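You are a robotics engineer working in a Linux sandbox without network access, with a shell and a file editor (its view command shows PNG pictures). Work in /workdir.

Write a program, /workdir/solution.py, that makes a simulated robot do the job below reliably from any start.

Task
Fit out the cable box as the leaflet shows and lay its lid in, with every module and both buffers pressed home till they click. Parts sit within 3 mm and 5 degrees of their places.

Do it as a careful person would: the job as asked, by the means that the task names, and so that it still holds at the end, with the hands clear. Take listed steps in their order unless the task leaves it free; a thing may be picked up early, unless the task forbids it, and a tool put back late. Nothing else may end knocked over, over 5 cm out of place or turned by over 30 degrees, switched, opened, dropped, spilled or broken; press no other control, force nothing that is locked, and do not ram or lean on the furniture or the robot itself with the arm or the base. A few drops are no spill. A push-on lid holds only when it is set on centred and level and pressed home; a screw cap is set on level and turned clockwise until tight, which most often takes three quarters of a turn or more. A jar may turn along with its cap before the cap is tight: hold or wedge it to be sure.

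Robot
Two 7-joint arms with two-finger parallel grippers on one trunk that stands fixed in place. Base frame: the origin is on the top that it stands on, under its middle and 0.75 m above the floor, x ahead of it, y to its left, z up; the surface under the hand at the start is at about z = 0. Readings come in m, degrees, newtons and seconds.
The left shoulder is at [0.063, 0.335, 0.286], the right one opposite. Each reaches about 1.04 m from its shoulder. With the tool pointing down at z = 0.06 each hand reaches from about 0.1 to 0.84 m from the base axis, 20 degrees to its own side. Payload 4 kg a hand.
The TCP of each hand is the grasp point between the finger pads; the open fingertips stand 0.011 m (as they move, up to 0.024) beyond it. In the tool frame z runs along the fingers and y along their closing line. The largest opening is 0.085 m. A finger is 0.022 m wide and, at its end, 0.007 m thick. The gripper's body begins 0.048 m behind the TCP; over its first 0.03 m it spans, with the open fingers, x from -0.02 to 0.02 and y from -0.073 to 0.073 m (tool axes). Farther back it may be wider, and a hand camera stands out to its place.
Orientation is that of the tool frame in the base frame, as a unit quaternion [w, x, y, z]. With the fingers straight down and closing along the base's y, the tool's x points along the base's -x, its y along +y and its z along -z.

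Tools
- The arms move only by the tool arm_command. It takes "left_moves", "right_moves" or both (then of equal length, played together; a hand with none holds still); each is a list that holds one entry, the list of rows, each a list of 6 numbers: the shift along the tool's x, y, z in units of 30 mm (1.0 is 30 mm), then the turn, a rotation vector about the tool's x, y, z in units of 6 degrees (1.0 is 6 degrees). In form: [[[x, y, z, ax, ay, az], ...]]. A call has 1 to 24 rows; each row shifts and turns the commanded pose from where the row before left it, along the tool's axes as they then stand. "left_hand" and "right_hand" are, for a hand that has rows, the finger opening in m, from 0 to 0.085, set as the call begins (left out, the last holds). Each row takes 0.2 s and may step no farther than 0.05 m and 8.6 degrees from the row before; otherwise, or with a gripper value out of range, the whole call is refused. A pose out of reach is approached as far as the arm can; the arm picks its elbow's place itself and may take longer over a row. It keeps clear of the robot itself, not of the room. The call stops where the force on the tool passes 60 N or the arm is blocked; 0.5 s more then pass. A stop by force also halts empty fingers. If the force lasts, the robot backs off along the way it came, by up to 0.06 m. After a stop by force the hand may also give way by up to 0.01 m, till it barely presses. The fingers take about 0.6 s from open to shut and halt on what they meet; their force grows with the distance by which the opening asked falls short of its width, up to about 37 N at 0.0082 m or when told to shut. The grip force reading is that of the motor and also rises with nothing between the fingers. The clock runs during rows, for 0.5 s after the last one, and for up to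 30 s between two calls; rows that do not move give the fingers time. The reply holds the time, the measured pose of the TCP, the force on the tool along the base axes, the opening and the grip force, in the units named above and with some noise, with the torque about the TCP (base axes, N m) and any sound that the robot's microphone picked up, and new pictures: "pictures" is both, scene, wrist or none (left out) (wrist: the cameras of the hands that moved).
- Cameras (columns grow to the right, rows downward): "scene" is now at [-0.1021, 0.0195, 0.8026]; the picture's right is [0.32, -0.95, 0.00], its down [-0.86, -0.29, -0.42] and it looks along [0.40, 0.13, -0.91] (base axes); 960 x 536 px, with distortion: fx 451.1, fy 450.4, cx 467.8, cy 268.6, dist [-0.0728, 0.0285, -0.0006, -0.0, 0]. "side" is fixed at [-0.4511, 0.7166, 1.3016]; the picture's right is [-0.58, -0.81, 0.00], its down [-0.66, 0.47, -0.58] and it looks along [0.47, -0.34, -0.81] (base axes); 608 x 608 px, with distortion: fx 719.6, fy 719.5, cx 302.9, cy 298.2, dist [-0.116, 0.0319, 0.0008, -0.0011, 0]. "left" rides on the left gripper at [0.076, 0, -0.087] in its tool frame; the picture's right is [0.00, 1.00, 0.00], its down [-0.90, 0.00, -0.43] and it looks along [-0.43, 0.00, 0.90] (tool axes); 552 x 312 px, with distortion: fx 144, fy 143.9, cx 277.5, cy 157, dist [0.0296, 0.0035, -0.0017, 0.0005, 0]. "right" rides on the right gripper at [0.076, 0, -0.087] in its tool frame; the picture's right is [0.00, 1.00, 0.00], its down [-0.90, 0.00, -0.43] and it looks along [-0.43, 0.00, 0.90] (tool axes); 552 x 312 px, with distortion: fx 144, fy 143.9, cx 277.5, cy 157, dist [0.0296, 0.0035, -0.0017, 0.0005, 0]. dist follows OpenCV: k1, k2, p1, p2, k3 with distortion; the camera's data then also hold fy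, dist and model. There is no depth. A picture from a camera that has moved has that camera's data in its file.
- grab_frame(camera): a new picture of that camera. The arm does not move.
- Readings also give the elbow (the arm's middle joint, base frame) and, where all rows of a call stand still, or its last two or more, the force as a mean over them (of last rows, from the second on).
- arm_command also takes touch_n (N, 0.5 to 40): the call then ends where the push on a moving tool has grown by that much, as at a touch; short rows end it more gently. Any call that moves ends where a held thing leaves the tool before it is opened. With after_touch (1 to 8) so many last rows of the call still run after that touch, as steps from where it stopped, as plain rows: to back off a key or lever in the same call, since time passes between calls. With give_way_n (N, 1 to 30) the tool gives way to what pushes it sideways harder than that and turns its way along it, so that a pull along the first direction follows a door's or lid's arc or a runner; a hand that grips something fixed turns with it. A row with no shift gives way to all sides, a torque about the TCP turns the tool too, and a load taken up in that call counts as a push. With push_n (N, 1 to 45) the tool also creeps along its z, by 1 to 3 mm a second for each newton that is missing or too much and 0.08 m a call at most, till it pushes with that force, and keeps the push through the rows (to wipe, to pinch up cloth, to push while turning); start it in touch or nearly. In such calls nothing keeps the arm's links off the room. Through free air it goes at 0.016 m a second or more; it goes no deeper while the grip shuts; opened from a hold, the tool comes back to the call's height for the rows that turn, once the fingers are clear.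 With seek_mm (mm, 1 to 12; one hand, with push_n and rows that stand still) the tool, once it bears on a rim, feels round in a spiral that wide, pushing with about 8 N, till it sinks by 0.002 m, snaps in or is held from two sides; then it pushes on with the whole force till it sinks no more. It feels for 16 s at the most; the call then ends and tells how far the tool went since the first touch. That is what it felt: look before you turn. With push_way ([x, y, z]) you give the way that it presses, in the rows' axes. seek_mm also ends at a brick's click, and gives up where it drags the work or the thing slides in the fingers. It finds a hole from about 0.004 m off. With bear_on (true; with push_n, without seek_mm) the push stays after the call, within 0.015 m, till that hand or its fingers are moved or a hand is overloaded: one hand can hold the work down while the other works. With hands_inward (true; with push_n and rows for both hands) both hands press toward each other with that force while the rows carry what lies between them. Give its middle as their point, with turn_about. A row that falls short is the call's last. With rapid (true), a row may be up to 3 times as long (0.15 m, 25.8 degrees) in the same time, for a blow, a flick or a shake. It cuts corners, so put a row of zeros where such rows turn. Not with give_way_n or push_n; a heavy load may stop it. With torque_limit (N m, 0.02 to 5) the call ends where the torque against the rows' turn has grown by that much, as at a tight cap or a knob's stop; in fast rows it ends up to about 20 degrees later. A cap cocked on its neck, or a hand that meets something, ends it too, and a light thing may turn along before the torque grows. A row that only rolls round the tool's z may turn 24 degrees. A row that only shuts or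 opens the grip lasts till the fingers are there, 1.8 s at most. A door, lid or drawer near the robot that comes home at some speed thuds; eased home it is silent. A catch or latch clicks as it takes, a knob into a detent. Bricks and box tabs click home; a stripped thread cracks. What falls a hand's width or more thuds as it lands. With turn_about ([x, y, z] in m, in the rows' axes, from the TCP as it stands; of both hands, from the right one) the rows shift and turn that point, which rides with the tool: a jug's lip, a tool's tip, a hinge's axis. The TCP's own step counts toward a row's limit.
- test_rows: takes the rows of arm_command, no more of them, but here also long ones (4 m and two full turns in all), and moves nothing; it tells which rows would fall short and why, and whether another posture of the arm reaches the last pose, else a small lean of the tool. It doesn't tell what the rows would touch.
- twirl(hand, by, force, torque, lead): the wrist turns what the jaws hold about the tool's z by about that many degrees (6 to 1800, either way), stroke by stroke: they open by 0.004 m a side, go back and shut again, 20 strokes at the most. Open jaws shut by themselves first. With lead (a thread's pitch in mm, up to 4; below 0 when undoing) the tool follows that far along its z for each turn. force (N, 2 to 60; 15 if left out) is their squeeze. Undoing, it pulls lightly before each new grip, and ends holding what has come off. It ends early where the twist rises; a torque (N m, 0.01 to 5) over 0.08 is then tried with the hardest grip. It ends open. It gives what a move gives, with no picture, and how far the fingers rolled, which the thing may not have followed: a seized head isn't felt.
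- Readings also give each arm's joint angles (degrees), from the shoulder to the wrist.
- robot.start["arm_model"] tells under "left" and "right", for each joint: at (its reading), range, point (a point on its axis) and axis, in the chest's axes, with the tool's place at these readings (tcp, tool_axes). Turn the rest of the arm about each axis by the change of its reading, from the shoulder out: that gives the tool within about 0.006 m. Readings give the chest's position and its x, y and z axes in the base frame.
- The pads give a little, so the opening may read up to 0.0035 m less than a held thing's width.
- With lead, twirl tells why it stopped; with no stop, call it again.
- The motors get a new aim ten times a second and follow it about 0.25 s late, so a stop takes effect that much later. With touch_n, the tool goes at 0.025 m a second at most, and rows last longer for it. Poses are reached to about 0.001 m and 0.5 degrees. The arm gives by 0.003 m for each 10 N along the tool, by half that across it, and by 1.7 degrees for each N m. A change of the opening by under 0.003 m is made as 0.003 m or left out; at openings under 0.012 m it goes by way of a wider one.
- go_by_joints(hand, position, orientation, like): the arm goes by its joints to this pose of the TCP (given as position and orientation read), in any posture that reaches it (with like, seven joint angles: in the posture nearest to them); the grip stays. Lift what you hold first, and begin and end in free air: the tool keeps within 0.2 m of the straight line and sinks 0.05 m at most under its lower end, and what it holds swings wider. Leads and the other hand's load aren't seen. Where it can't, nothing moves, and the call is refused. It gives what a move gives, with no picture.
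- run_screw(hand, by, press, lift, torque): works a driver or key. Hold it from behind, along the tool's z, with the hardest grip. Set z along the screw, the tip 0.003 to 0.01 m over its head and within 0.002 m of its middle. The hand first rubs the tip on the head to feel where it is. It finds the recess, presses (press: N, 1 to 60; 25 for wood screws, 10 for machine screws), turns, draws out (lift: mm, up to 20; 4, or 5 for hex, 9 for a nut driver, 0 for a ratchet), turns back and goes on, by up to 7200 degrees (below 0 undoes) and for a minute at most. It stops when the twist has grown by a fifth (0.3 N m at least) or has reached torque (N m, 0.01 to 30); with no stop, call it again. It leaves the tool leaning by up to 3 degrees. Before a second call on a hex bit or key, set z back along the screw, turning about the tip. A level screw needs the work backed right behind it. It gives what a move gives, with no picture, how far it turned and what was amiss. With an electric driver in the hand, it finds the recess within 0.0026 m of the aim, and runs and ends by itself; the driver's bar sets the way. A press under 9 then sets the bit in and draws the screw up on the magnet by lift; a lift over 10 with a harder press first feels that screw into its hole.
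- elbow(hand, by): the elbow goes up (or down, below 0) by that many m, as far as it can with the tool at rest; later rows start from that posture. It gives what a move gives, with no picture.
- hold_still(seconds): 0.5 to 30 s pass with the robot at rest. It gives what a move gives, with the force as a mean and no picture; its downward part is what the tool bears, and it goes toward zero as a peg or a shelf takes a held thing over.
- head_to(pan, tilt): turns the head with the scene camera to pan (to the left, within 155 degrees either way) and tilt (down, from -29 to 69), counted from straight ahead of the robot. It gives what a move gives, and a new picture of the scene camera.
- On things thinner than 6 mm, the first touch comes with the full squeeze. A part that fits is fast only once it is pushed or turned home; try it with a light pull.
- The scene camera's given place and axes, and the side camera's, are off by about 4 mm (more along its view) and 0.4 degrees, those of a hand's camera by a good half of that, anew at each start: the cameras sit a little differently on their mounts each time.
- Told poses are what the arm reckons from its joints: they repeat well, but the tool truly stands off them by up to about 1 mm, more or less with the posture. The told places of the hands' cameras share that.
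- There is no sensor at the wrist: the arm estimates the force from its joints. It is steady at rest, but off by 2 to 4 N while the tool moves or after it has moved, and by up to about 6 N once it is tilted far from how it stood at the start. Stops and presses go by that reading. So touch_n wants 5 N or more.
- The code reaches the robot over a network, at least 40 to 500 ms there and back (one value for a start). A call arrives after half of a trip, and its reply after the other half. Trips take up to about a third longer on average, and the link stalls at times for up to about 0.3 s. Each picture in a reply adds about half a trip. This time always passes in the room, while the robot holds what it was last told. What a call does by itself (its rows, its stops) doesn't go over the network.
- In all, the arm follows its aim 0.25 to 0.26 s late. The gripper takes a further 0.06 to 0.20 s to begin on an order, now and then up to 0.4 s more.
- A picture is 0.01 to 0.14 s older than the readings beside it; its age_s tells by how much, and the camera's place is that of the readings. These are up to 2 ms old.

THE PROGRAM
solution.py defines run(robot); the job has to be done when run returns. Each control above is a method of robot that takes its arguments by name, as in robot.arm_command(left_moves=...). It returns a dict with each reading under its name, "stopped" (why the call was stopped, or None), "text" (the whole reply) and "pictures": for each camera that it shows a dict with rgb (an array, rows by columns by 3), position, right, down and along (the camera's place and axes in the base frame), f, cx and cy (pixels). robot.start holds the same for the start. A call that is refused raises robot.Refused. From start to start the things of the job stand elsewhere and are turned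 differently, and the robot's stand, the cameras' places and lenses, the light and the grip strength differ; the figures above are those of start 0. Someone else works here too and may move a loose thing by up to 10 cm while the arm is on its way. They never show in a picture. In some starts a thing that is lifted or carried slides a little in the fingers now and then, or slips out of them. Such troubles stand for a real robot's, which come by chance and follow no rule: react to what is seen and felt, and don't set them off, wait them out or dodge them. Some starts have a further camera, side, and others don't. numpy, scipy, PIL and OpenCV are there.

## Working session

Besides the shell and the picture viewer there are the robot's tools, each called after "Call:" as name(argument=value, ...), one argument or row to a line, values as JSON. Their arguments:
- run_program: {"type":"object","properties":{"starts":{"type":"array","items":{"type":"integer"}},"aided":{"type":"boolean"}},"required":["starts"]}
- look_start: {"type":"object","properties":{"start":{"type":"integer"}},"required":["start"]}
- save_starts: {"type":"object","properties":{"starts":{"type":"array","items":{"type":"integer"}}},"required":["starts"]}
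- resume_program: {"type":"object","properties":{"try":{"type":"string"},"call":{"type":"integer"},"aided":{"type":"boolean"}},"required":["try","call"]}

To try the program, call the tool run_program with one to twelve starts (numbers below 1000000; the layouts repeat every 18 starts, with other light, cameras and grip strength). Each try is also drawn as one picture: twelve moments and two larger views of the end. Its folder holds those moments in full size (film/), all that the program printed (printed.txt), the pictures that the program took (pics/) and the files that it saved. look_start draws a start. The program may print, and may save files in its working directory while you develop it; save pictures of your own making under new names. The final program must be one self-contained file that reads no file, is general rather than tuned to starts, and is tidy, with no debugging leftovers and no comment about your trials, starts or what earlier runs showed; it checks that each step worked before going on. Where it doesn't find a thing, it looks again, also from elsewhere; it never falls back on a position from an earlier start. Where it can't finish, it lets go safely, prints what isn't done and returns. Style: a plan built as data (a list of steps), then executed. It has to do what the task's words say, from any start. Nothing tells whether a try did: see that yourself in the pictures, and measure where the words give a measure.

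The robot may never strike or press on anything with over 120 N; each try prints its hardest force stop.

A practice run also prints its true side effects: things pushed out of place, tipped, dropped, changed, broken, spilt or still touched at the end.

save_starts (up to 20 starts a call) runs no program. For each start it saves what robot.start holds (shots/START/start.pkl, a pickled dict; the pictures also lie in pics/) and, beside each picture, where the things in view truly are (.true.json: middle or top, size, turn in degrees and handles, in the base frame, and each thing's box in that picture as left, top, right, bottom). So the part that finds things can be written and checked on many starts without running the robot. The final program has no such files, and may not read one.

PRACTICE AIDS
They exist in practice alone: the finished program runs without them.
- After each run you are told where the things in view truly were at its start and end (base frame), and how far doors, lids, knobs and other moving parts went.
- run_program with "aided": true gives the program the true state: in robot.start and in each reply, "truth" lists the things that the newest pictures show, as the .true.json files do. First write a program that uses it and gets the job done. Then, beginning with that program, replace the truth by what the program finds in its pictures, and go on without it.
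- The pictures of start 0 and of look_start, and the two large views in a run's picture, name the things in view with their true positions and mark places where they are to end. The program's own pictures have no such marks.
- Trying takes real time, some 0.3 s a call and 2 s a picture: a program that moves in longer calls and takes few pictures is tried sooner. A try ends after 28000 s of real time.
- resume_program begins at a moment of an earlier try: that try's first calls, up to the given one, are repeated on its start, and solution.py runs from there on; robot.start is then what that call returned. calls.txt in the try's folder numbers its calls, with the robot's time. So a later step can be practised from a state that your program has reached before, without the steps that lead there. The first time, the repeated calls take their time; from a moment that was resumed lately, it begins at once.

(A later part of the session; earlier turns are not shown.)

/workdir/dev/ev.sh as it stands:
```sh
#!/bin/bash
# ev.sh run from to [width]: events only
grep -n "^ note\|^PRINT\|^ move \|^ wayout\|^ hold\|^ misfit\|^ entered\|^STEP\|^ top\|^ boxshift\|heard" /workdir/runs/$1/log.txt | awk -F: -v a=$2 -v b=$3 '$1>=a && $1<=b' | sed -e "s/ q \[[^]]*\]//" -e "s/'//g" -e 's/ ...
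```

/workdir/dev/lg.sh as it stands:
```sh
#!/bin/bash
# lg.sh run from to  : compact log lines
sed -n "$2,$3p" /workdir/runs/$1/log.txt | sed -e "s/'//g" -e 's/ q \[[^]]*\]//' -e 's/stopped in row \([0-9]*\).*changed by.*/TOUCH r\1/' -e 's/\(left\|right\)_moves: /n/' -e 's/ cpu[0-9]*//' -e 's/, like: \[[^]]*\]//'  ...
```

```bash
cd /workdir && dev/ev.sh 062_start181 1 1500 170 | grep -v "note box" | head -24; echo; dev/lg.sh 061_start171 97 170 130 | grep -v "go_\|^ *$" | cut -c1-110; dev/ev.sh 061_start171 1 4000 150 | grep "note box\|STEP\|boxshift\|PRINT" | awk 'NR%6==0 || !/note box.* ok/' | head -60 | cut -c1-100
```

```text
1:STEP click the charger into bay 4 call 200
39: note charger (172.7 -263.6 22.3 90.0 88.6) sup 0.84 n179 score 0.60 ok
49: note charger (172.7 -263.8 22.3 -269.9 88.6) sup 0.83 n178 score 0.60 ok
50: move charger left via (430.4 252.8 18.7 0.0 90.0) take 2.9 (191.6 -268.6 41.3 -193.9 1.5) op65 give 2.8 (430.4 232.8 37.3 -270.0 0.0) op65 41.2s
56: note charger (172.6 -263.8 22.3 -269.9 88.6) sup 0.91 n64 ok
78: note charger (430.3 252.0 18.7 0.3 90.0) sup 0.86 n223 score 0.69 ok
79: move charger right via (332.2 263.9 -3.6 -225.0 0.0) take 1.4 (430.5 214.7 29.0 -269.7 45.0) op65 give 1.4 (324.9 256.6 33.7 -135.0 45.0) op65 10.6s
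89: note charger (430.2 251.8 18.7 0.3 90.0) sup 0.98 n70 ok
118: note charger (332.2 263.8 -3.6 -225.0 0.0) sup 0.95 n122 score 0.75 ok
119: move charger left SEAT take 0.6 (332.2 263.8 38.0 -225.0 0.0) op65 give 0.3 (237.7 -276.3 46.0 85.3 0.0) op57 0.4s
129: note charger (331.8 264.1 -3.6 -225.1 0.0) sup 0.94 n56 ok
141: note charger (237.5 -276.1 82.6 -94.5 0.0) sup 0.73 n75 ok
142: hold [-0.1 -0.1  3.8] [-0.   0.  -0.1]
147: note charger (238.7 -276.5 26.4 -94.6 0.0) sup 0.83 n75 ok
148: hold [-0.1 -0.1  3.5] [-0.  0. -0.]
154:   c311 t851 (237.6 -277.0 50.6 85.4 0.4) F [-0.5, 1.0, 1.9] w44.8 [heard: snap]
155: entered True [ 0.1 -0.4  1.3]
159: misfit charger aside 0.4 high 1.3 askew 0.4
163:PRINT Done: click the charger into bay 4.

boxshift (155.3 40.4 -7.4 -262.9 0.0) 60.7s
c55 t250 arm {n1, right_hand: 0.023} (297.4 383.4 58.7 30.0 20.0) F [2.7, 3.5, 2.2] w22.9
c58 t256 arm {n1, pictures: wrist} (213.0 72.8 142.6 -82.8 0.3) F [2.6, 2.1, 2.5] w22.9 v22
note box (149.1 65.6 -7.4 -263.0 0.0) sup 0.45 shown 407 score 0.00 ok
c59 t258 arm {n1} (208.7 72.5 142.7 -83.4 0.4) F [2.3, 3.0, 1.2] w22.9
c60 t261 arm {n13, touch_n: 6} (209.6 72.9 83.1 -82.8 0.3) F [2.2, 2.6, 2.4] w22.9
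c61 t264 arm {n13, touch_n: 6} (210.2 72.5 46.1 -82.8 0.3) F [2.3, 3.9, -0.6] w22.9
c62 t266 arm {n1, right_hand: 0.0} (210.2 72.7 46.4 -82.9 0.3) F [0.9, 1.6, 0.9] w2.7
c63 t267 arm {n1} (210.2 73.0 47.3 -82.7 0.8) F [3.2, 2.7, 0.2] w2.7
c64 t269 arm {n9, touch_n: 40} (215.3 48.5 48.0 -82.9 0.5) F [0.6, 4.4, -1.5] w2.7
c65 t270 arm {n1, touch_n: 40} (216.9 48.1 48.2 -82.9 0.3) F [0.4, 1.6, -3.7] w2.7
c66 t271 arm {n1} (216.3 47.6 46.8 -83.0 0.4) F [2.8, 1.0, 0.0] w2.7
c67 t272 arm {n1, right_hand: 0.023} (216.4 48.1 46.9 -82.9 1.0) F [2.5, 1.8, 0.9] w22.9
c68 t274 arm {n6} (216.3 47.9 83.0 -82.9 1.0) F [1.9, 3.1, -1.7] w22.9
c69 t276 arm {n6} (212.9 72.7 142.9 -82.9 0.4) F [2.5, 2.0, -1.8] w22.9
c71 t279 arm {n1, pictures: wrist} (155.0 32.2 155.5 -90.0 0.0) F [2.2, 0.8, -0.6] w22.9 v23
c73 t282 arm {n1, pictures: wrist} (259.0 -42.3 116.2 -119.8 0.3) F [2.7, 2.8, 0.3] w22.9 v24
note box (155.6 40.6 -7.4 -262.7 0.0) sup 0.49 shown 909 score 0.38 ok
STEP click the switch into bay 1 call 73
c75 t287 arm {n1, pictures: wrist} (316.4 -338.0 77.1 -180.0 19.9) F [1.7, 2.5, -1.1] w22.9 v25
c77 t291 arm {n1, pictures: wrist} (324.7 -347.2 77.0 -89.9 20.0) F [1.9, 3.4, 0.4] w22.9 v26
note switch (324.2 -338.9 -7.4 -221.6 0.0) sup 0.87 shown 189 score 0.68 ok
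move switch right SEAT take 0.4 (327.1 -341.4 33.7 -221.6 15.0) op65 give 0.8 (157.2 -66.3 41.7 -82.7 15.0) op
c78 t293 arm {n1, right_hand: 0.065} (324.8 -347.2 77.0 -90.1 20.0) F [1.9, 3.4, 0.4] w65.1
c81 t298 arm {n1, pictures: wrist} (327.0 -341.4 99.8 -221.5 15.1) F [2.5, 2.6, 1.4] w65.1 v27
note switch (324.1 -338.5 -7.4 -221.5 0.0) sup 0.95 shown 78 score 0.00 ok
c82 t299 arm {n1} (327.7 -340.5 99.9 -221.5 15.1) F [2.2, 2.2, 1.0] w65.1
c83 t302 arm {n13, touch_n: 6} (326.5 -341.8 39.6 -221.6 14.7) F [0.9, 3.4, 1.1] w65.1
c84 t304 arm {n2, touch_n: 6} (327.0 -340.8 33.6 -221.5 15.2) F [1.1, 2.2, -0.1] w65.1
c85 t306 arm {n1, right_hand: 0.0} (327.0 -340.9 33.6 -221.5 15.2) F [1.1, 2.2, -0.1] w44.7
c86 t307 arm {n2, touch_n: 12} (326.8 -340.9 39.4 -221.5 14.8) F [1.2, 1.5, 0.1] w44.7
c87 t308 arm {n3, touch_n: 12} (326.5 -340.9 51.8 -221.5 14.8) F [1.1, 2.5, 0.2] w44.7
c88 t310 arm {n4} (327.0 -341.5 99.8 -221.6 15.2) F [1.7, 2.3, 0.1] w44.7
c91 t316 arm {n1, pictures: wrist} (156.9 -66.5 123.7 -82.7 15.0) F [1.7, 3.3, 0.4] w44.7 v28
note switch (157.7 -70.8 83.0 -262.7 0.2) sup 0.87 shown 83 score 0.00 ok
hold [-0.6  0.1 -0.1] [ 0.   0.1 -0. ]
note box (155.8 40.2 -7.4 -262.9 0.0) sup 0.76 shown 332 score 0.00 ok
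c92 t319 arm {n13, touch_n: 6} (156.6 -66.7 63.3 -82.7 15.5) F [1.1, 2.5, -0.2] w44.7
c93 t320 arm {n1, pictures: wrist} (156.6 -66.7 63.0 -82.7 15.5) F [1.0, 2.4, -0.3] w44.7 v29
note switch (157.5 -71.3 22.4 -262.6 0.5) sup 0.92 shown 83 score 0.00 ok
hold [-0.6  0.4 -0.2] [ 0.   0.1 -0.1]
note box (156.2 39.8 -7.4 -262.8 0.0) sup 0.71 shown 341 score 0.00 ok
c94 t321 arm {n1, touch_n: 6} (156.9 -66.5 63.5 -83.2 14.6) F [1.5, 1.1, -0.1] w44.7
c95 t323 arm {n3, touch_n: 6} (157.5 -66.3 59.5 -82.7 14.9) F [0.8, 2.2, -0.8] w44.7
c96 t324 arm {n17, touch_n: 6} (157.2 -66.9 57.4 -82.7 14.9) F [-0.1, 2.5, 0.6] w44.7  TOUCH r4
c97 t326 arm {n15, touch_n: 6} (157.2 -66.8 57.4 -82.7 14.9) F [-0.3, 3.0, 0.8] w44.7  TOUCH r3
c98 t343 arm {n2, push_n: 10, seek_mm: 4, push_way: [0.258, -0.005, 0.966]} (156.9 -68.1 57.4 -82.9 15.0) F [3
c99 t344 arm {n15, touch_n: 6} (156.9 -68.2 57.3 -82.8 14.9) F [3.0, 3.5, 0.3] w44.7  TOUCH r3
c100 t346 arm {n15, touch_n: 6} (156.5 -69.0 57.3 -82.8 14.9) F [2.4, 2.6, -0.6] w44.7  TOUCH r3
c101 t347 arm {n15, touch_n: 6} (156.5 -68.9 57.3 -82.8 14.9) F [2.1, 2.9, -0.1] w44.7  TOUCH r3
c102 t365 arm {n2, push_n: 10, seek_mm: 4, push_way: [0.258, -0.005, 0.966]} (156.3 -70.2 57.4 -82.9 14.9) F [
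c103 t366 arm {n15, touch_n: 6} (155.9 -70.6 57.5 -82.8 15.1) F [1.8, 1.8, 0.1] w44.7  TOUCH r3
c104 t367 arm {n15, touch_n: 6} (155.2 -71.3 57.5 -82.8 15.1) F [2.1, 1.0, 0.0] w44.7  TOUCH r3
c105 t369 arm {n15, touch_n: 6} (155.2 -71.2 57.5 -82.8 15.1) F [2.2, 1.1, -0.2] w44.7  TOUCH r3
c106 t370 arm {n2} (157.0 -66.6 69.1 -82.8 15.1) F [1.4, -0.3, -0.6] w44.7
entered False [-0.1  0.3 27.8]
97: boxshift (155.3 40.4 -7.4 -262.9 0.0) 60.7s
103: note box (149.1 65.6 -7.4 -263.0 0.0) sup 0.45 n407 ok
122:STEP click the switch into bay 1 call 73
181: note box (155.9 39.8 -7.4 -262.8 0.0) sup 0.66 n349 ok
246:PRINT  the switch does not go in.
285: note box (159.0 39.0 -7.4 -261.7 0.0) sup 0.52 n175 ok
357: note box (159.4 36.7 -7.4 -261.7 0.0) sup 0.49 n330 ok
465: note box (160.4 36.4 -7.4 -261.5 0.0) sup 0.45 n317 ok
534:PRINT  the switch does not go in.
626: note box (161.0 35.1 -7.4 -261.0 0.0) sup 0.60 n716 ok
664:PRINT  the switch does not go in.
727: note box (166.8 34.6 -7.4 -259.4 0.0) sup 0.54 n636 ok
793:PRINT  the switch does not go in.
933: note box (170.2 34.2 -7.4 -258.6 0.0) sup 0.70 n400 ok
977:PRINT  the switch does not go in.
1022: note box (172.6 33.5 -7.4 -258.0 0.0) sup 0.62 n699 ok
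1094: note box (172.7 33.6 -7.4 -258.0 0.0) sup 0.64 n699 ok
1108:PRINT  the switch does not go in.
1190: note box (172.6 33.8 -7.4 -258.1 0.0) sup 0.47 n313 ok
1299: note box (172.3 34.3 -7.4 -258.0 0.0) sup 0.42 n272 ok
1408: note box (172.7 30.4 -7.4 -258.3 0.0) sup 0.40 n315 ok
1519: note box (172.4 30.7 -7.4 -258.4 0.0) sup 0.45 n326 ok
1548: note box (173.1 29.8 -7.4 -258.3 0.0) sup 0.38 n308 REJECTED
1550:PRINT  the box is not where it was.
1589: note box (186.1 -31.9 -7.4 -258.2 0.0) sup 0.94 n831 score 0.73 ok
1685:PRINT Done: click the switch into bay 1.
1686: boxshift None 10.8s
1687:STEP click a socket into bay 2 call 1121
1770:PRINT Done: click a socket into bay 2.
1771:STEP click a socket into bay 3 call 1179
1820:PRINT Done: click a socket into bay 3.
1821:STEP click the charger into bay 4 call 1209
1856: note box (185.0 -31.5 -7.4 -258.3 0.0) sup 0.92 n275 ok
1877:PRINT Done: click the charger into bay 4.
1878:STEP click the data module into bay 5 call 1246
1917: note box (186.3 -32.3 -7.4 -258.1 0.0) sup 0.86 n295 ok
1932:PRINT Done: click the data module into bay 5.
1933:STEP slide a grommet into the left notch call 1281
1981: note box (184.4 -31.8 -7.4 -258.2 0.0) sup 0.69 n327 ok
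1994:PRINT Done: slide a grommet into the left notch.
1995:STEP slide a grommet into the right notch call 1320
2061:PRINT Done: slide a grommet into the right notch.
2062:STEP set the frame on the box call 1364
2132:PRINT Done: set the frame on the box.
2133:STEP click a buffer into the left hole call 1405
2237:PRINT Done: click a buffer into the left hole.
2238:STEP click a buffer into the right hole call 1483
2254:PRINT  the buffer is not where it was.
2350:PRINT Done: click a buffer into the right hole.
2351:STEP lay the lid into the frame call 1560
2424:PRINT Done: lay the lid into the frame.
```

```bash
cd /workdir; cat src/64_scout.py
```

```text
# ---------------------------------------------------------------- keeping track of things

SURE, LIKELY = 0.46, 0.38
BORNE_OUT = 0.4


class Scout:
    """Finds the things and keeps their places up to date."""

    def __init__(self, body):
        self.body, self.bench, self.views = body, body.bench, []

    def take_stock(self):
        """Survey the table and find all but the buffers, which show well only once its height has been felt."""
        body, bench = self.body, self.bench
        self.find_table()
        self.views = body.overview()
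        self.views += survey(body, self.views)
        for thing in bench.things:
            if thing.kind is BOX:
                guesses = Evidence(body, self.views, thing).large(BOX, play((10, 10, 10), (0, 0, 10)))
                self.assume_box(max(guesses, key=self.assume_box))
            elif thing.kind is not BUFFER:
                self.find(thing, self.views)
            if not thing.kind.small:
                self.calibrate(3 * MM)

    def complete_stock(self, height):
        """Note the table's height, and search the survey for whatever is still missing."""
        self.bench.level(height)
        self.calibrate()
        for thing in self.bench.things:
            if not thing.found:
                self.find(thing, self.views)

    def find_table(self):
        """Find the leaflet, which tells where the wall and the table's edges are, and park the arms."""
        body, bench = self.body, self.bench
        views = body.views(body.reading)
        bench.leaflet = find_leaflet(views)
        for arm, angle in itertools.product(body.arms, (90, -90, -90, 90)):
            if bench.leaflet is None:
                arm.glide(arm.tool @ turn(z=angle))
                views.append(arm.look())
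                bench.leaflet = find_leaflet(views)
        if bench.leaflet is None:
            raise Trouble("the leaflet is not to be seen")
        for arm in sorted(body.arms, key=lambda arm: abs(arm.tool[1, 3])):
            arm.park()

    def assume_box(self, guess):
        """Fit the cameras afresh to the box in a pose, and give how well they then bear that pose out."""
        self.bench.mounts.clear()
        self.note(self.bench.the(BOX), guess)
        return self.align(3 * MM)

    def align(self, lift):
        """Fit the cameras' mounts and all things together, and give how well the views bear them out."""
        bench, things = self.bench, self.bench.known()
        guesses = [Guess(thing.shape, thing.place, LEVEL, self.body.blinds([thing])) for thing in things]
        for view in self.views:
            if view.camera not in HANDS:
                bench.mounts[view.camera] = bench.mounts[view.camera] @ aimed(view, guesses)
        for thing, guess in zip(things, adjust(guesses, self.views, WIDE, bench.mounts, lift)):
            thing.place = guess.place
        return np.mean([guess.support for guess in guesses])

    def calibrate(self, lift=0.0):
        """Bring the cameras, the things and the leaflet into line; with lift also the table's height."""
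        bench = self.bench
        self.align(lift)
        bench.height = bench.the(BOX).place[2, 3]
        board = raised(bench.leaflet, bench.height - bench.leaflet[2, 3]) @ LEAFLET_BOARD
        sheet = fit(LEAFLET_SHEET, board, self.views, LEVEL, bench.solids(), (8, 8) + WIDE)
        if sheet.support > BORNE_OUT:
            bench.leaflet = sheet.place @ inverse(LEAFLET_BOARD)

    def find(self, thing, views, last=None):
        """Search views for a thing on the table, or on whatever is under its last place. Tells whether it is found."""
        bench, kind = self.bench, thing.kind
        evidence, guesses = Evidence(self.body, views, thing), []
        if not kind.small:
            guesses.append(evidence.large(kind, LEVEL, thing.place[2, 3] - bench.height if thing.fitted else 0.0)[0])
            if self.note(thing, guesses[0], guesses[0].support > (0.35 if last is None else 0.7)):
                return True
        former = [] if last is None else carry(last, kind.shape.middle) + np.vstack([(0, 0, 0), spokes(6)]) * 25 * MM
        for spot in [*evidence.spots(kind)[:24], *former] if kind.small else ():
            guesses += evidence.resting(kind, spot)
            if kind is not BUFFER and guesses and guesses[-1].score > SURE + 0.04:
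                return self.note(thing, guesses[-1])
        if last is not None and not thing.fitted:
            guesses += evidence.fallen(kind, last)
        guesses.sort(key=lambda guess: -guess.score)
        return any(self.examine(thing, rough.place, SURE) for rough in guesses[:4])

    def locate(self, thing, doubted=False):
        """Look closely at a thing. Where it is not, search for it, nearby at first and then all over the table.
        If its place on the table is doubted, search all over at once."""
        body, bench, last = self.body, self.bench, thing.place
        doubted = doubted and not bench.aloft(thing.shape, last)
        if thing.found and not doubted and self.examine(thing, last, LIKELY):
            return
        below = np.append(thing.middle[:2], bench.height + 0.05)
        for around in (None if doubted else below, None, None):
            bench.lose(thing)
            views = close_views(body, below, 0.06, body.blinds(), 3) + survey(body, around=around) + body.overview()
            self.watch_box(views)
            if self.find(thing, views, last) and self.examine(thing, thing.place, LIKELY):
                return
        raise Trouble(f"the {thing.kind.name} is not to be found")

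    def check_round(self, thing):
        """Find afresh the loose things next to a thing, since they may have been moved."""
        bench = self.bench
        for other in bench.known([thing, *bench.company(bench.host)]):
            if other.shape.solids.moved(other.place).gaps(thing.middle) < 50 * MM:
                self.locate(other)

    def examine(self, thing, place, enough):
        """Look closely at a place where a thing may be. Tells whether it is there or just beside."""
        bench, kind, shape, middle = self.bench, thing.kind, thing.shape, carry(place, thing.shape.middle)
        views = close_views(self.body, middle, shape.radius, self.body.blinds(bench.company(thing)))
        aloft = bench.aloft(shape, place) and not thing.fitted
        if aloft:
            self.watch_box(views)
        evidence = Evidence(self.body, views, thing)
        if not evidence.views:
            return False
        guesses = [evidence.hunt(kind, [place] * 24, freedom, evidence.views, 3 * MM)
                   for freedom in ((LEVEL, FREE) if aloft else (LEVEL,))]
        if aloft and (guesses[0].score < LIKELY or not thing.found):
            guesses += evidence.tumbled(kind, place, 6 * MM, evidence.views, 5)
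        elif not aloft and kind.small and (guesses[0].score < SURE + 0.1 or kind is BUFFER):
            guesses += evidence.resting(kind, middle)
            if kind is not BUFFER and best(guesses).score < SURE + 0.04:
                guesses.append(evidence.hunt(kind, [best(guesses).place] * 24, FREE, evidence.views, 3 * MM))
        guess = max(guesses, key=lambda guess: guess.score - 0.05 * (guess.play is FREE))
        if kind.twin is not None:
            guess.place = max(guess.place, guess.place @ kind.twin, key=lambda place: evidence.marked(kind, place))
        hidden = 0.015 * (len(bench.company(thing)) - 1) * (kind is BOX)
        there = self.note(thing, by_handle(guess, views), guess.score + hidden > enough)
        if there and aloft and not kind.small:
            self.refit(bench.host, views)
        return there

    def watch_box(self, views):
        """Make sure by these views that the box has not moved, unless the loose frame or lid may be hiding it."""
        bench, held = self.bench, [arm.held for arm in self.body.arms]
        covers = [thing for thing in (bench.the(FRAME), bench.the(LID)) if not thing.fitted and thing not in held]
        bare = all(thing.found and not bench.aloft(thing.shape, thing.place) for thing in covers)
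        if bare and bench.host.found and not self.refit(bench.host, views):
            bench.lose(bench.host)
            raise Trouble("the box is not where it was")

    def refit(self, thing, views):
        """Note a level thing's place as these views show it. Gives False where they show that it is not there.
        For a small part that has not been moved they count only as much as the views before them."""
        evidence = Evidence(self.body, views, thing)
        if evidence.faint(thing.kind, thing.place):
            views = evidence.nearest(thing.middle, 2)
            if not views:
                return True
            guess = evidence.hunt(BUFFER, [thing.place] * 24, LEVEL, views, 1.5 * MM)
        else:
            guess = max((fit(thing.shape, thing.place, views, freedom, self.body.blinds([thing]), reaches)
                         for freedom, reaches in ((STEADY, FINE), (LEVEL, WIDE))),
                        key=lambda guess: guess.support + 0.03 * (guess.play is STEADY))
            if guess.shown < 15:
                return True
        if thing.kind.small and apart(guess.place, thing.place) < 4.5 * MM:
            guess.place = partway(thing.place, guess.place, 0.5)
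        return self.note(thing, by_handle(guess, views), guess.score > LIKELY or guess.support > BORNE_OUT)

    def study_hold(self, arm, views, swivel):
        """Note how the held thing sits in the fingers, which may have let it slide down and swivel by so much.
        The frame may also droop from the rail by which it is held."""
        kind, shape, blinds = arm.held.kind, arm.held.shape, self.body.blinds(self.bench.company(arm.held))
        hold, lean = inverse(arm.grasp.tool), 0.15 if kind.small else 2
        gripped = play((2 if kind is LID else 0.3, 0.7, 0.2), (lean, lean, 0.5), arm.tool)
        sliding = play((0.2, 0.2, 4), (0, 0, 0)) + play((0, 0, 0), (lean, lean + swivel, 0.5), arm.tool)
        guess = fit(shape, arm.tool @ hold, views, gripped, blinds, WIDE[3:])
        for droop in np.arange(0, 33, 2) * np.sign(carry(hold, shape.middle)[1]):
            seeds = [raised(arm.tool @ turn(x=droop, y=angle) @ hold, -drop * MM)
                     for drop in ((1, 5) if droop else (3, 6, 9, 12)) for angle in {-swivel, 0, swivel}]
            slid = max((fit(shape, seed, views, sliding, blinds, WIDE[3:]) for seed in seeds),
                       key=lambda guess: guess.support)
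            guess = slid if slid.support > guess.support + 0.08 else guess
            if kind is not FRAME or guess.support > 0.66:
                break
        if self.note(arm.held, guess, guess.support > 0.3):
            arm.hold = inverse(arm.tool) @ guess.place

    def note(self, thing, guess, good=True):
        if good:
            self.bench.move(thing, guess.place)
        return good
```

```bash
cd /workdir && cat src/62_search.py src/35_fit.py
```

```text
# ---------------------------------------------------------------- finding things in views

random = np.random.default_rng(0)
OVERLAP = 8 * MM
# In different lights: how bright a buffer's side is against the table, and how much brighter its top.
BUFFER_LIGHTS = ((0.85, 0.35), (0.7, 0.2), (0.7, 0.08))


def tinted(colour, tints):
    """From 0 to 1, how well tints, the logarithms of colours over the table's, go with a colour's name."""
    red, green, blue = np.moveaxis(tints, -1, 0)
    if colour == "red":
        return ramp(red - green, 0.35, 0.6)
    if colour == "blue":
        return ramp(blue - red, 0.35, 0.6)
    if colour == "wood":
        return ramp(red - blue, 0.2, 0.35) * ramp(red - green, 0.55, 0.4)
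    plain = ramp(np.abs(red - blue), 0.45, 0.3)
    return plain * ramp(green, *{"black": (-0.4, -0.85), "pale": (-1.6, -1.2), "white": (-0.95, -0.6)}[colour])


def standing_out(values, reach):
    """By how much each cell of a map exceeds its surroundings, where it is not part of a line or a border."""
    sides = [ndimage.shift(values, spoke[:2] * reach, order=0, mode="nearest") for spoke in spokes(24)]
    return values - np.minimum(sides[:12], sides[12:]).max(0)


def buffer_shades(axes, points, sight):
    """How bright a buffer and its shadow look past points round its middle, in each light and for each of its axes."""
    axes = axes[:, None].astype("f")
    offsets = points.astype("f") + axes * 9 * MM
    rise, along = axes @ sight.astype("f") + 1e-6, np.einsum("nij,nij->ni", offsets, axes)
    across, run = offsets - along[..., None] * axes, sight.astype("f") - rise[..., None] * axes
    pace = (run ** 2).sum(2) + 1e-6
    passing = -np.einsum("nij,nij->ni", across, run) / pace
    miss = np.einsum("nij,nij->ni", across, across) - passing ** 2 * pace
    offsets -= axes * 12 * MM
    ground = offsets - sight.astype("f") * (offsets[..., 2:] + 6 * MM) / np.float32(sight[2])
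    shadows = 1 - 0.4 * np.minimum((7.5 * MM) ** 2 / np.einsum("nij,nij->ni", ground, ground), 1)
    nearest, shades = np.full(shadows.shape, np.inf, "f"), shadows
    for (radius, (low, high)), light in zip(BUFFER_DRUMS, (0.95, 1)):
        chord = np.sqrt(np.maximum((radius * MM) ** 2 - miss, 0) / pace)
        middle, span = ((low + high) / 2 * MM - along) / rise, (high - low) / 2 * MM / np.abs(rise)
        enter = np.maximum(passing - chord, middle - span)
        hit = enter < np.minimum(np.minimum(passing + chord, middle + span), nearest)
        upward = np.where(enter > middle - span, (across[..., 2] + enter * run[..., 2]) / (radius * MM),
                          -np.sign(rise) * axes[..., 2])
        shades = np.where(hit, [light * (side + gain * np.clip(upward, -1, 1)) for side, gain in BUFFER_LIGHTS], shades)
        nearest = np.where(hit, enter, nearest)
    return np.log(shades)


def best(guesses):
    return max(guesses, key=lambda guess: guess.score)


def by_handle(guess, views):
    """Correct a guess of the lid along its length by the handle, since the frame's ends look just like its own."""
    shape, place = guess.shape, guess.place
    if shape is LID.shape:
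        handle = Shape(shape.solids, shape.edges[np.linalg.norm(shape.edges[:, 0, :2], axis=1) < 40 * MM])
        freedom = play((1, 0.5, 0.5), (0, 0, 0), place)
        found = max((fit(handle, place @ shift(x * MM, 0, 0), views, freedom, guess.blinds, FINE)
                     for x in range(-44, 45, 2)), key=lambda other: other.support)
        if found.support > 0.55 and apart(found.place, place) > 3 * MM:
            guess.place = found.place
    return guess


def strewn(shape, place, scatter, blinds, table):
    """Random poses in which a shape that drops from about a place first meets something other than the table."""
    count, middle = int(12000 + scatter / MM * 1200), carry(place, shape.middle)
    seeds = np.tile(place, (count, 1, 1))
    axes, origins = seeds[:, :3, :3], seeds[:, :3, 3]
    if len(shape.rests) > 1:
        axes[:] = spins((0, 0, 1), random.uniform(0, 2 * np.pi, count)) @ random.choice(shape.rests, count)[:, :3, :3]
    tumbles = random.normal(0, 0.25, (count, 3)) * random.choice((0.1, 1, 2, 4, 8)[:1 + len(shape.rests)], (count, 1))
    axes[:] = Rotation.from_rotvec(tumbles).as_matrix() @ axes
    origins[:] = random.normal(middle, scatter * random.choice((0.2, 1, 1), (count, 1))) - axes @ shape.middle
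    chart, sky = Chart(pose(middle), (-0.3, 0.3), (-0.3, 0.3), 2 * MM), middle + (0, 0, 99)
    relief = sky[2] - (sky[2] - table) * np.minimum(blinds.reach(sky, chart.points(table) - sky), 1)
    points = shape.sketch[0][:80, 0].astype("f") @ axes.transpose(0, 2, 1).astype("f") + origins[:, None].astype("f")
    columns, rows = np.clip((points[..., :2] - middle[:2] + 0.3) / chart.cell + 0.5, 0, len(relief) - 1).astype(int).T
    lifts = (relief[rows, columns].T - points[..., 2]).max(1)
    lifts -= random.uniform(0, 0.6 * min(shape.radius, 0.03), count) * random.choice((0, 0, 1), count)
    origins[:, 2] += lifts
    return seeds[(lifts + points[..., 2].min(1) > table + 1.5 * MM) & (origins[:, 2] < table + 0.12)]


class Evidence:
    """Views, with all else that is known to stand in them, against which many poses of a thing are scored at once."""

    def __init__(self, body, views, thing):
        bench, blinds = body.bench, body.blinds(body.bench.company(thing))
        self.bench, self.blinds, self.depths, self.tints, self.fields = bench, blinds, {}, {}, {}
        self.decoys = [] if thing.found or not thing.kind.small else bench.known()
        table = bench.chart(0.015, 0.03).points(bench.height)
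        for view in views:
            self.depths[view] = np.minimum(view.robot_depths, view.depths(blinds) + 2 * MM)
            bare = table[view.sees(table, self.depths[view])]
            if len(bare) > 5:
                shades = view.shades()
                self.tints[view] = shades - np.percentile(sample(shades, view.pixels(bare)), 60, axis=0).astype("f")
        self.views = list(self.tints)

    def ridges(self, view):
        """A view's edges. In the search for a lost part, those that known things account for count less."""
        if view not in self.fields:
            drawn, depths = np.zeros_like(view.ridges), cv2.dilate(self.depths[view], None) + 4 * MM
            for other in self.decoys:
                edges = other.shape.edges[other.shape.showing(within(other.place, view.eye), other.shape.edges)]
                edges = edges[view.sees(carry(other.place, edges[:, 0]), depths)]
                ends = view.pixels(carry(other.place, edges[:, :1] + edges[:, 1:2] * EDGE_STEP * [[-0.5], [0.5]]))
                for (start, end), way in zip(ends.round().astype(int), as_complex(unit(ends[:, 1] - ends[:, 0])) ** 2):
                    cv2.line(drawn, start, end, (float(way.real), float(way.imag)), 3)
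            explained = ramp((unit(view.ridges) * drawn).sum(2, keepdims=True), 0.4, 0.8)
            self.fields[view] = view.ridges * (1 - 0.65 * explained).astype("f")
        return self.fields[view]

    def nearest(self, point, count):
        """The views that show a point most finely."""
        points = point + CORNERS * 8 * MM
        shares = {view: view.sees(points, self.depths[view]).mean() for view in self.views}
        return sorted((view for view in self.views if shares[view] >= 0.5),
                      key=lambda view: view.grain(point) / shares[view])[:count]

    def laid(self, chart, height, read):
        """The mean over the views of what `read` makes of their tints, laid on a chart at a height over the table."""
        points, total, weight = chart.points(self.bench.height + height), 0, 0.3
        for view in self.views:
            pixels = view.pixels(points)
            seen = view.sees(points, self.depths[view], pixels)
            if seen.any():
                share = seen * np.minimum(2.5 * MM / view.grain(points), 1) ** 2
                total, weight = total + share * read(sample(self.tints[view], pixels), seen), weight + share
        return total / weight + np.zeros(points.shape[:2])

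    def faint(self, kind, place):
        """Whether this is a buffer on the pale table, where its edges hardly show."""
        return kind is BUFFER and abs(kind.shape.solids.bottoms(place) - self.bench.height) < MM

    def likeness(self, places, view):
        """How well a view agrees with the shades of a buffer on the table, in each of many poses."""
        def detail(patches):
            return (patches - ndimage.gaussian_filter(patches, 2, axes=(1, 2))).reshape(len(patches), -1)

        middles = places[:, :3, 3] + places[:, :3, :3] @ BUFFER.shape.middle
        middles, rows = np.unique(middles.round(5), axis=0, return_inverse=True)
        axes, columns = np.unique(places[:, :3, 2].round(3), axis=0, return_inverse=True)
        sight, steps = unit(middles.mean(0) - view.eye), np.arange(-14, 15) * MM
        side = unit(np.cross(sight, view.place[:3, 1]))
        patch = steps[:, None, None] * side + steps[:, None] * np.cross(sight, side)
        points, whole = middles[:, None, None] + patch, np.exp(-(np.hypot(steps[:, None], steps) / (13 * MM)) ** 4)
        pixels = view.pixels(points)
        windows = (whole * view.sees(points, self.depths[view] + 4 * MM, pixels)).reshape(len(middles), -1)
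        seen = sample(self.tints[view], pixels, cv2.INTER_CUBIC).mean(3)
        seen = unit(windows * detail(np.maximum(seen, np.median(seen) - 0.6)))
        drawn = buffer_shades(axes, patch.reshape(-1, 3), sight).reshape(-1, *whole.shape)
        drawn = detail(ndimage.gaussian_filter(drawn, view.grain(middles[0]) / MM, axes=(1, 2))).T
        matches = (seen * windows) @ drawn / np.sqrt(windows ** 2 @ drawn ** 2 + 1e-9)
        matches = matches.reshape(len(middles), -1, len(axes)).max(1)
        return matches[rows, columns] * ramp(windows.sum(1) / whole.sum(), 0, 0.7)[rows]

    def scores(self, kind, places, views, tolerance):
        """From 0 to 1, how well the views bear out each of many poses."""
        if self.faint(kind, places[0]):
            return np.maximum(np.mean([self.likeness(places, view) for view in views], 0), 0) ** 1.5
        return self.outlined(kind, places, views, tolerance)

    def outlined(self, kind, places, views, tolerance):
        """How well the views show a part's edges, within a tolerance, and its colour in each of many poses."""
        edges, sights, showing = kind.shape.sketch
        usable = np.flatnonzero(showing.mean(0) > 0.02)[:36 if tolerance > 3 * MM else 180]
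        axes, origins = places[:, :3, :3].transpose(0, 2, 1), places[:, None, :3, 3]
        points, ways = edges[usable, 0] @ axes + origins, edges[usable, 1] @ axes * MM
        skin = (0.75 * edges[:20, 0] + 0.25 * kind.shape.middle) @ axes + origins
        total = 0
        for view in views:
            grain = view.grain(origins[0, 0])
            blur = max(tolerance / grain - 0.5, 0.1)
            field = cv2.GaussianBlur(self.ridges(view), (0, 0), blur) * np.float32(np.hypot(1, blur))
            eyes = ((view.eye - origins) @ places[:, :3, :3])[:, 0] - kind.shape.middle
            pixels = view.pixels(points)
            along = as_complex(view.pixels(points + ways) - pixels)
            lengths = np.abs(along) * showing[(eyes @ sights.T).argmax(1)][:, usable]
            shown = lengths * view.sees(points, self.depths[view] + 4 * MM, pixels)
            match = (as_complex(sample(field, pixels)) * along.conj() / (along + 1e-6)).real
            score = (shown * np.clip(match, -0.3, 1)).sum(1) / (0.7 * shown.sum(1) + 0.3 * lengths.sum(1) + 1e-6)
            if kind.colour:
                pixels = view.pixels(skin)
                seen = view.sees(skin, self.depths[view], pixels)
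                agreeing = (seen * tinted(kind.colour, sample(self.tints[view], pixels))).sum(1) / (seen.sum(1) + 0.5)
                score = score * (0.2 + 0.8 * agreeing ** 2)
            total = total + score
        return total / len(views)

    def marked(self, kind, place):
        """How well the views show the marks that tell a part's pose from its twin."""
        if kind is GROMMET:
            points, total = carry(place, kind.marks), 0
            for view in self.views:
                hidden = kind.shape.solids.hide(within(place, view.eye), kind.marks)
                hidden |= ~view.sees(points, self.depths[view])
                pale, dark = sample(self.tints[view], view.pixels(points)).mean(2).T
                total += np.clip(pale - dark - 0.1, -0.2, 0.2) @ ~hidden.any(1)
            return total
        sightings = [Sighting(shape, place, view, self.blinds) for view in self.views
                     for shape in (kind.shape, Shape(kind.shape.solids, kind.marks))]
        measures = [sighting.measure(place, 2) for sighting in sightings if len(sighting.edges) > 3]
        return sum(np.mean(clear * np.exp(-(misses / 0.7) ** 2)) for _, _, misses, _, clear in measures)

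    def hunt(self, kind, seeds, freedom, views, tolerance):
        """Narrow many rough poses down to the one that fits best."""
        shape, places = kind.shape, np.array(seeds)
        free = np.abs(freedom).sum(1) > 0
        while True:
            scores = self.scores(kind, places, views, tolerance)
            places = places[np.argsort(-scores)[:8 * free.sum()]]
            if tolerance < min(MM, shape.radius / 30):
                break
            tolerance *= 0.65 if free.sum() < 6 else 0.8
            copies = np.repeat(places, 4 * free.sum(), 0)
            changes = random.normal(size=(len(copies), 6)) * free * tolerance
            middles = copies[:, :3, :3] @ shape.middle + copies[:, :3, 3] + changes[:, :3]
            copies[:, :3, :3] = Rotation.from_rotvec(changes[:, 3:] / shape.radius).as_matrix() @ copies[:, :3, :3]
            copies[:, :3, 3] = middles - copies[:, :3, :3] @ shape.middle
            places = np.concatenate([places, copies])
        faint = self.faint(kind, places[0])
        guess = (Guess(shape, places[0], freedom, self.blinds, scores.max()) if faint
                 else fit(shape, places[0], views, freedom, self.blinds, FINE))
        cores = carry(guess.place, shape.solids.balls[shape.solids.balls[:, 3] > 0, :3])
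        overlap = -self.blinds.gaps(carry(guess.place, shape.edges[:, 0])).min()
        if overlap < min(OVERLAP, shape.radius / 3) and np.mean(self.blinds.gaps(cores) < 0) < 0.45:
            outline = self.outlined(kind, guess.place[None], views, MM)[0]
            guess.score = guess.support + 0.8 * outline - 0.1 if faint else np.sqrt(max(outline, 0) * guess.support)
        return guess

    def resting(self, kind, spot):
        """The best pose, if any view shows the spot, of a small part that lies about there on whichever face."""
        views = self.nearest(spot, 3)
        if not views:
            return []
        step, reach = kind.shape.radius / 4.5, 6 if kind is BUFFER else 2
        offsets = np.arange(-reach, reach + 1) * step
        seeds = np.array([pose((spot[0] + x, spot[1] + y, self.bench.height)) @ turn(z=yaw)
                          for x, y, yaw in itertools.product(offsets, offsets, range(0, 360, 15))])
        guesses = [self.hunt(kind, seeds @ rest, LEVEL, views, 0.6 * step) for rest in kind.shape.rests]
        return [best(guesses)]

    def fallen(self, kind, place):
        """The best poses, each at another spot, of a part that has dropped from a place onto other things."""
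        views = self.nearest(np.append(carry(place, kind.shape.middle)[:2], self.bench.height + 0.06), 4)
        guesses = [best([rough] + self.tumbled(kind, rough.place, 6 * MM, self.nearest(rough.middle, 3), 3))
                   for rough in self.tumbled(kind, place, 40 * MM, views, 8)]
        return [guess for guess in guesses if guess is best(
            other for other in guesses if np.linalg.norm(other.middle - guess.middle) < 10 * MM)]

    def tumbled(self, kind, place, scatter, views, count):
        """The best poses, at so many spots, of a part that lies anyhow on other things round about a place."""
        shape, seeds = kind.shape, strewn(kind.shape, place, scatter, self.blinds, self.bench.height)
        if not views or not len(seeds):
            return []
        tolerance, guesses = np.clip(shape.radius / 8, 3.1 * MM, 9 * MM), []
        batches = np.array_split(seeds, 1 + len(seeds) // 5000)
        scores = np.concatenate([self.scores(kind, batch, views, tolerance) for batch in batches])
        middles = seeds[:, :3, :3] @ shape.middle + seeds[:, :3, 3]
        while len(guesses) < count and scores.max() > 0:
            near = np.linalg.norm(middles - middles[scores.argmax()], axis=1) < 3.5 * tolerance
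            guesses.append(self.hunt(kind, seeds[near][:30000], FREE, views, tolerance))
            scores[near] = 0
        return guesses

    def spots(self, kind):
        """Places on the table where a small part of this kind may lie, the likeliest first."""
        def cue(tints, _):
            grey = tints.mean(2)
            if kind.colour == "pale":
                return ramp(np.maximum(ndimage.white_tophat(grey, 7), ndimage.black_tophat(grey, 7)), 0.03, 0.2)
            if kind.colour == "white":
                return ramp(ndimage.morphological_gradient(grey, 5), 0.08, 0.35)
            return tinted(kind.colour, tints)

        chart, size = self.bench.chart(3 * MM, 0.01), kind.shape.radius / (3 * MM)
        height = carry(kind.shape.rests[0], kind.shape.middle)[2] * 1.3
        points = chart.points(self.bench.height + height)
        cues = self.laid(chart, height, cue) * (self.blinds.gaps(points - (0, 0, height / 2)) > height / 2 + 2 * MM)
        blobs = standing_out(cv2.GaussianBlur(cues, (0, 0), size / 4), 1.2 * size + 3)
        peaks = (blobs == ndimage.maximum_filter(blobs, int(2 * size) + 3)) & (blobs > 0.08)
        return points[peaks][np.argsort(-blobs[peaks])]

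    def large(self, kind, freedom, height=0.0):
        """Level poses of the box, the frame or the lid at a height over the table, either way round, the best first."""
        chart, edges = self.bench.chart(4 * MM), kind.shape.edges
        edges = edges[(np.abs(edges[:, 1, 2]) < 0.5) & kind.shape.showing(np.array([0, 0, 9]), edges)]
        levels = np.round(edges[:, 0, 2] / 0.02)
        layers, vacant = [], self.blinds.gaps(chart.points(self.bench.height + 10 * MM)) > 7.5 * MM
        for level in np.unique(levels):
            points, ways, _ = edges[levels == level].transpose(1, 0, 2)
            field = self.laid(chart, height + points[:, 2].mean(), lambda tints, seen: as_complex(ridges(tints, seen)))
            layers.append((ndimage.gaussian_filter(field * vacant, 0.7), points, as_complex(ways) ** 2))
        found = [raised(place, self.bench.height + height) for place in chart.sweep(layers, 2, 3)]
        reverse = next(place for place in found if place[:3, 0] @ found[0][:3, 0] < -0.98)
        guesses = []
        for place in (found[0], found[0] @ turn(z=180), reverse):
            points = carry(place, edges[:, 0])
            views = sorted(self.views, key=lambda view: -view.sees(points).mean() / view.grain(place[:3, 3]))
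            guesses.append(self.hunt(kind, [place] * 40, freedom, views[:5], 6 * MM))
        return sorted(guesses, key=lambda guess: -guess.support)
# ---------------------------------------------------------------- fitting shapes to the edges in pictures

CAMERA_PLAY = np.array([3 * MM] * 3 + [np.radians(0.4)] * 3)
# How many pixels off an edge is looked for, round by round.
FINE, WIDE = (2, 1.5, 1.5), (6, 5, 4, 3, 2, 1.5, 1.5)


def play(shifts, turns, frame=pose()):
    """How far a pose may give along and about the axes of a frame, in millimetres and degrees."""
    return np.kron(np.eye(2), frame[:3, :3]) * np.concatenate([np.multiply(shifts, MM), np.radians(turns)])


STEADY, LEVEL, FREE = play((1, 1, 0), (0, 0, 1)), play((10, 10, 0), (0, 0, 10)), play((10, 10, 10), (10, 10, 10))


def nudged(place, pivot, change):
    return pose(pivot + change[:3]) @ turn(*np.degrees(change[3:])) @ pose(-pivot) @ place


class Sighting:
    """The edges of a part that one view should show."""

    def __init__(self, shape, place, view, blinds):
        points = carry(place, shape.edges[:, 0])
        shown = view.frames(points)
        shown[shown] = shape.showing(within(place, view.eye), shape.edges[shown])
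        shown[shown] = ~(blinds.hide(view.eye, points[shown], 2 * MM) | view.robot.hide(view.eye, points[shown]))
        self.view, self.edges = view, shape.edges[shown]

    def measure(self, place, reach):
        """For each edge sample: its point, the pixels by which a metre's shift moves it across, the pixels by
        which the picture's edge lies off it, its weight, and how clear that edge is."""
        points = carry(place, self.edges[:, 0])
        pixels = self.view.pixels(points)
        slopes = (self.view.pixels(points[:, None] + np.eye(3) * MM) - pixels[:, None]) / MM
        stretch = np.einsum("ni,nij->nj", self.edges[:, 1] @ place[:3, :3].T, slopes) * EDGE_STEP
        along = unit(stretch)
        across = along[:, ::-1] * (-1, 1)
        misses, clear = self.nearest_edges(pixels, along, across, reach)
        weights = np.minimum(np.linalg.norm(stretch, axis=1) / 3, 1)
        pairs = KDTree(pixels).query_pairs(4, output_type="ndarray").T
        spacing = np.abs(((pixels[pairs[0]] - pixels[pairs[1]]) * across[pairs[0]]).sum(1))
        parallel = np.abs((along[pairs[0]] * along[pairs[1]]).sum(1)) > 0.95
        weights[pairs[:, parallel & (spacing > 0.6) & (spacing < 3)]] *= 0.25
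        return points, np.einsum("nij,nj->ni", slopes, across), misses, weights, clear

    def nearest_edges(self, pixels, along, across, reach):
        steps = np.arange(-reach - 1.25, reach + 1.3, 0.5)
        strips = (pixels[:, None, None] + across[:, None, None] * steps[:, None, None]
                  + along[:, None, None] * np.array([-1.2, 0, 1.2])[:, None])
        profiles = sample(self.view.rgb, strips).mean(2)
        rises = np.linalg.norm(profiles[:, 3:] - profiles[:, :-3], axis=2)
        before, rise, after, offsets = rises[:, :-2], rises[:, 1:-1], rises[:, 2:], steps[1:-4] + 0.75
        peaks = rise * ((rise > before) & (rise >= after))
        best = np.arange(len(pixels)), (peaks * np.exp(-(offsets / reach) ** 2)).argmax(1)
        bend = np.minimum(before - 2 * rise + after, -1e-6)
        return offsets[best[1]] + ((before - after) / bend)[best] / 4, np.clip(peaks[best] / self.view.noise - 1, 0, 1)


@dataclass(eq=False)
class Guess:
    """A pose of a shape, with the share of its edges that the pictures bear out and how much of them they show."""
    shape: Shape
    place: np.ndarray
    play: np.ndarray
    blinds: Solids
    support: float = 0.0
    shown: float = 0.0
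    score: float = 0.0

    @property
    def middle(self):
        return carry(self.place, self.shape.middle)


def adjust(guesses, views, reaches, mounts=None, lift=0.0):
    """Move the guesses onto the edges in the views; with mounts the cameras give too, with lift the table does."""
    cameras = sorted({view.camera for view in views}) if mounts is not None else []
    sightings = [(index, guess, Sighting(guess.shape, guess.place, view, guess.blinds))
                 for index, guess in enumerate(guesses) for view in views]
    sightings = [entry for entry in sightings if len(entry[2].edges) > 3]
    total = np.zeros((len(guesses) + len(cameras) + 1, 6))
    for reach in reaches if sightings else ():
        levers, offsets, trusts, tallies = [], [], [], np.zeros((len(guesses), 2))
        for index, guess, sighting in sightings:
            points, pulls, misses, weights, clear = sighting.measure(guess.place, reach)
            lever, view = np.zeros((len(points), *total.shape)), sighting.view
            arms = points - carry(guess.place, guess.shape.middle)
            lever[:, index] = np.hstack([pulls, np.cross(arms, pulls)]) @ guess.play
            lever[:, -1, 0] = pulls[:, 2] * lift
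            if cameras:
                pulls = pulls @ view.place[:3, :3]
                lever[:, len(guesses) + cameras.index(view.camera)] = -CAMERA_PLAY * np.hstack(
                    [pulls, np.cross(within(view.place, points), pulls)])
            levers.append(lever.reshape(len(points), -1))
            offsets.append(misses)
            trusts.append(weights * clear)
            tallies[index] += (weights * clear * np.exp(-(misses / 1.1) ** 4)).sum(), weights.sum()
        step = robust_step(np.vstack(levers), np.concatenate(offsets), np.concatenate(trusts), total.ravel(), reach / 3)
        step = step.reshape(total.shape)
        total += step
        for guess, change, (borne, shown) in zip(guesses, step, tallies):
            moved = nudged(guess.place, carry(guess.place, guess.shape.middle), guess.play @ change)
            guess.place, guess.support, guess.shown = raised(moved, step[-1, 0] * lift), borne / (shown + 1), shown
        for camera, change in zip(cameras, step[len(guesses):]):
            mounts[camera] = mounts[camera] @ nudged(pose(), np.zeros(3), change * CAMERA_PLAY)
    return guesses


def aimed(view, guesses):
    """The turn of a camera by which the edges of the guesses fall best on those in its picture."""
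    edges = [(guess.place, Sighting(guess.shape, guess.place, view, guess.blinds).edges) for guess in guesses]
    pixels, ahead = (view.pixels(np.vstack([carry(place, edge[:, 0] + edge[:, 1] * far) for place, edge in edges]))
                     for far in (0, MM))
    if len(pixels) < 100:
        return pose()
    offsets, along = np.array(list(itertools.product(range(-20, 21), repeat=2))), as_complex(ahead - pixels)
    matches = as_complex(sample(view.ridges, pixels + offsets[:, None])) * along.conj() / (along + 1e-6)
    right, down = np.degrees(offsets[matches.real.sum(1).argmax()] / view.focal)
    return turn(x=down, y=-right)


def robust_step(levers, offsets, trusts, so_far, scale):
    """The least-squares step that explains the offsets, heeding far-off ones little and keeping the total small."""
    step = np.zeros(len(so_far))
    for width in scale * np.array([3, 2, 1, 1]):
        weighted = levers.T * (trusts / (1 + ((offsets - levers @ step) / width) ** 2))
        step = np.linalg.solve(weighted @ levers + np.eye(len(step)), weighted @ offsets - so_far)
    return step


def fit(shape, place, views, freedom, blinds, reaches):
    return adjust([Guess(shape, place, freedom, blinds)], views, reaches)[0]
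```

```bash
cd /workdir/dev && cat rec.py ctx.py | head -60; ls ../runs | tail -20 | tr '\n' ' '; grep -c "" ../runs/061_start171/log.txt; grep -n "^ *view" ../runs/061_start171/log.txt | awk -F: '$1>1500 && $1<1600' | cut -c1-40 | tr '\n' ';'
```

```text
from sol import *
import pickle,glob,vis
def P(T):
    if T is None: return "None"
    return "(%.1f %.1f %.1f | yaw %.1f tilt %.1f)" % (*T[:3, 3] * 1000, wrapped(heading(T[:, 1]) - 90), np.degrees(np.arccos(np.clip(T[2, 2], -1, 1))))
def load(run,shared=None,upto=10**9):
    d=sorted(glob.glob(f'/workdir/runs/*{run}'))[-1]; out=[]
    with open(d+'/views.pkl','rb') as f:
        while len(out)<upto:
            try: a,meta=pickle.load(f)
            except EOFError: break
            v=View.__new__(View); v.__dict__.update(a); v.meta=meta
            if 'robot' in a: v.robot=Solids(a['robot'])
            else: v.robot=MAST+joined(hand_solids(meta['openings'][h]).moved(meta['tools'][h]) for h in HANDS)
            v.mounts=shared if shared is not None else defaultdict(pose,v.mounts); out.append(v)
    return out
def draw(v,items=(),z=2,at=None,r=60,label=None,mask=False,g=0.7):
    im=vis.enh(v.rgb,g)
    if mask:
        m=cv2.resize((v.robot_depths<8).astype(np.uint8),None,fx=4,fy=4,interpolation=cv2.INTER_NEAREST)[2:,2:]; m=np.pad(m,((0,8),(0,8)))[:im.shape[0],:im.shape[1]]>0; im[m]=im[m]*0.6+np.array([0,90,0])
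    o=np.zeros(2) if at is None else v.pixels(np.array([at]))[0]-r
    size=(im.shape[1]*z,im.shape[0]*z) if at is None else (2*r*z,2*r*z)
    im=cv2.warpAffine(im,np.array([[z,0,-z*o[0]],[0,z,-z*o[1]]],float),tuple(map(int,size)),flags=cv2.INTER_CUBIC)
    for it in items:
        shape,place=it[:2]
        if place is None: continue
        e=shape.edges[shape.showing(within(place,v.eye),shape.edges)]
        if len(e):
            for u in (v.pixels(carry(place,e[:,0]))-o)*z: 
                if 0<=u[0]<size[0]-1 and 0<=u[1]<size[1]-1: im[int(round(u[1])),int(round(u[0]))]=it[2] if len(it)>2 else (255,0,255)
    cv2.putText(im,f'{v.number} {v.camera}' if label is None else str(label),(3,14),0,0.45,(255,255,0),1)
    return im
KINDS={k.name:k for k in (BOX,FRAME,LID,SWITCH,CHARGER,HOLDER,SOCKET,GROMMET,DATA,BUFFER)}
from rec import *
import fake
cv2.setNumThreads(1)
def scene(run,V,n):
    m=V[n].meta; b=Bench(THINGS); b.height=m['height']; b.leaflet=m['leaflet']; b.mounts=V[n].mounts
    for t,(k,p,f) in zip(b.things,m['things']):
        t.fitted=f
        if p is not None: t.place,t.found=p,True
    return Body(fake.Fake(int(run.split('start')[1])%18),b)
056_start169 056_start170 057_start159 058_start159 059_start159 060_start159 061_start171 061_start172 061_start173 061_start174 061_start175 061_start176 061_start177 061_start178 061_start179 061_start180 061_start181 061_start182 062_start181 zz 2426
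1516:   view 163 left;1522:   view 164 left;1539:   view 165 left;1545:   view 166 left;1553:   view 167 left;1557:   view 168 left;1561:   view 169 left;1564:   view 170 left;1567:   view 171 left;1571:   view 172 left;1576:   view 173 left;1578:   view 174 scene;1580:   view 175 side;1584:   view 176 left;1588:   view 177 left;
```

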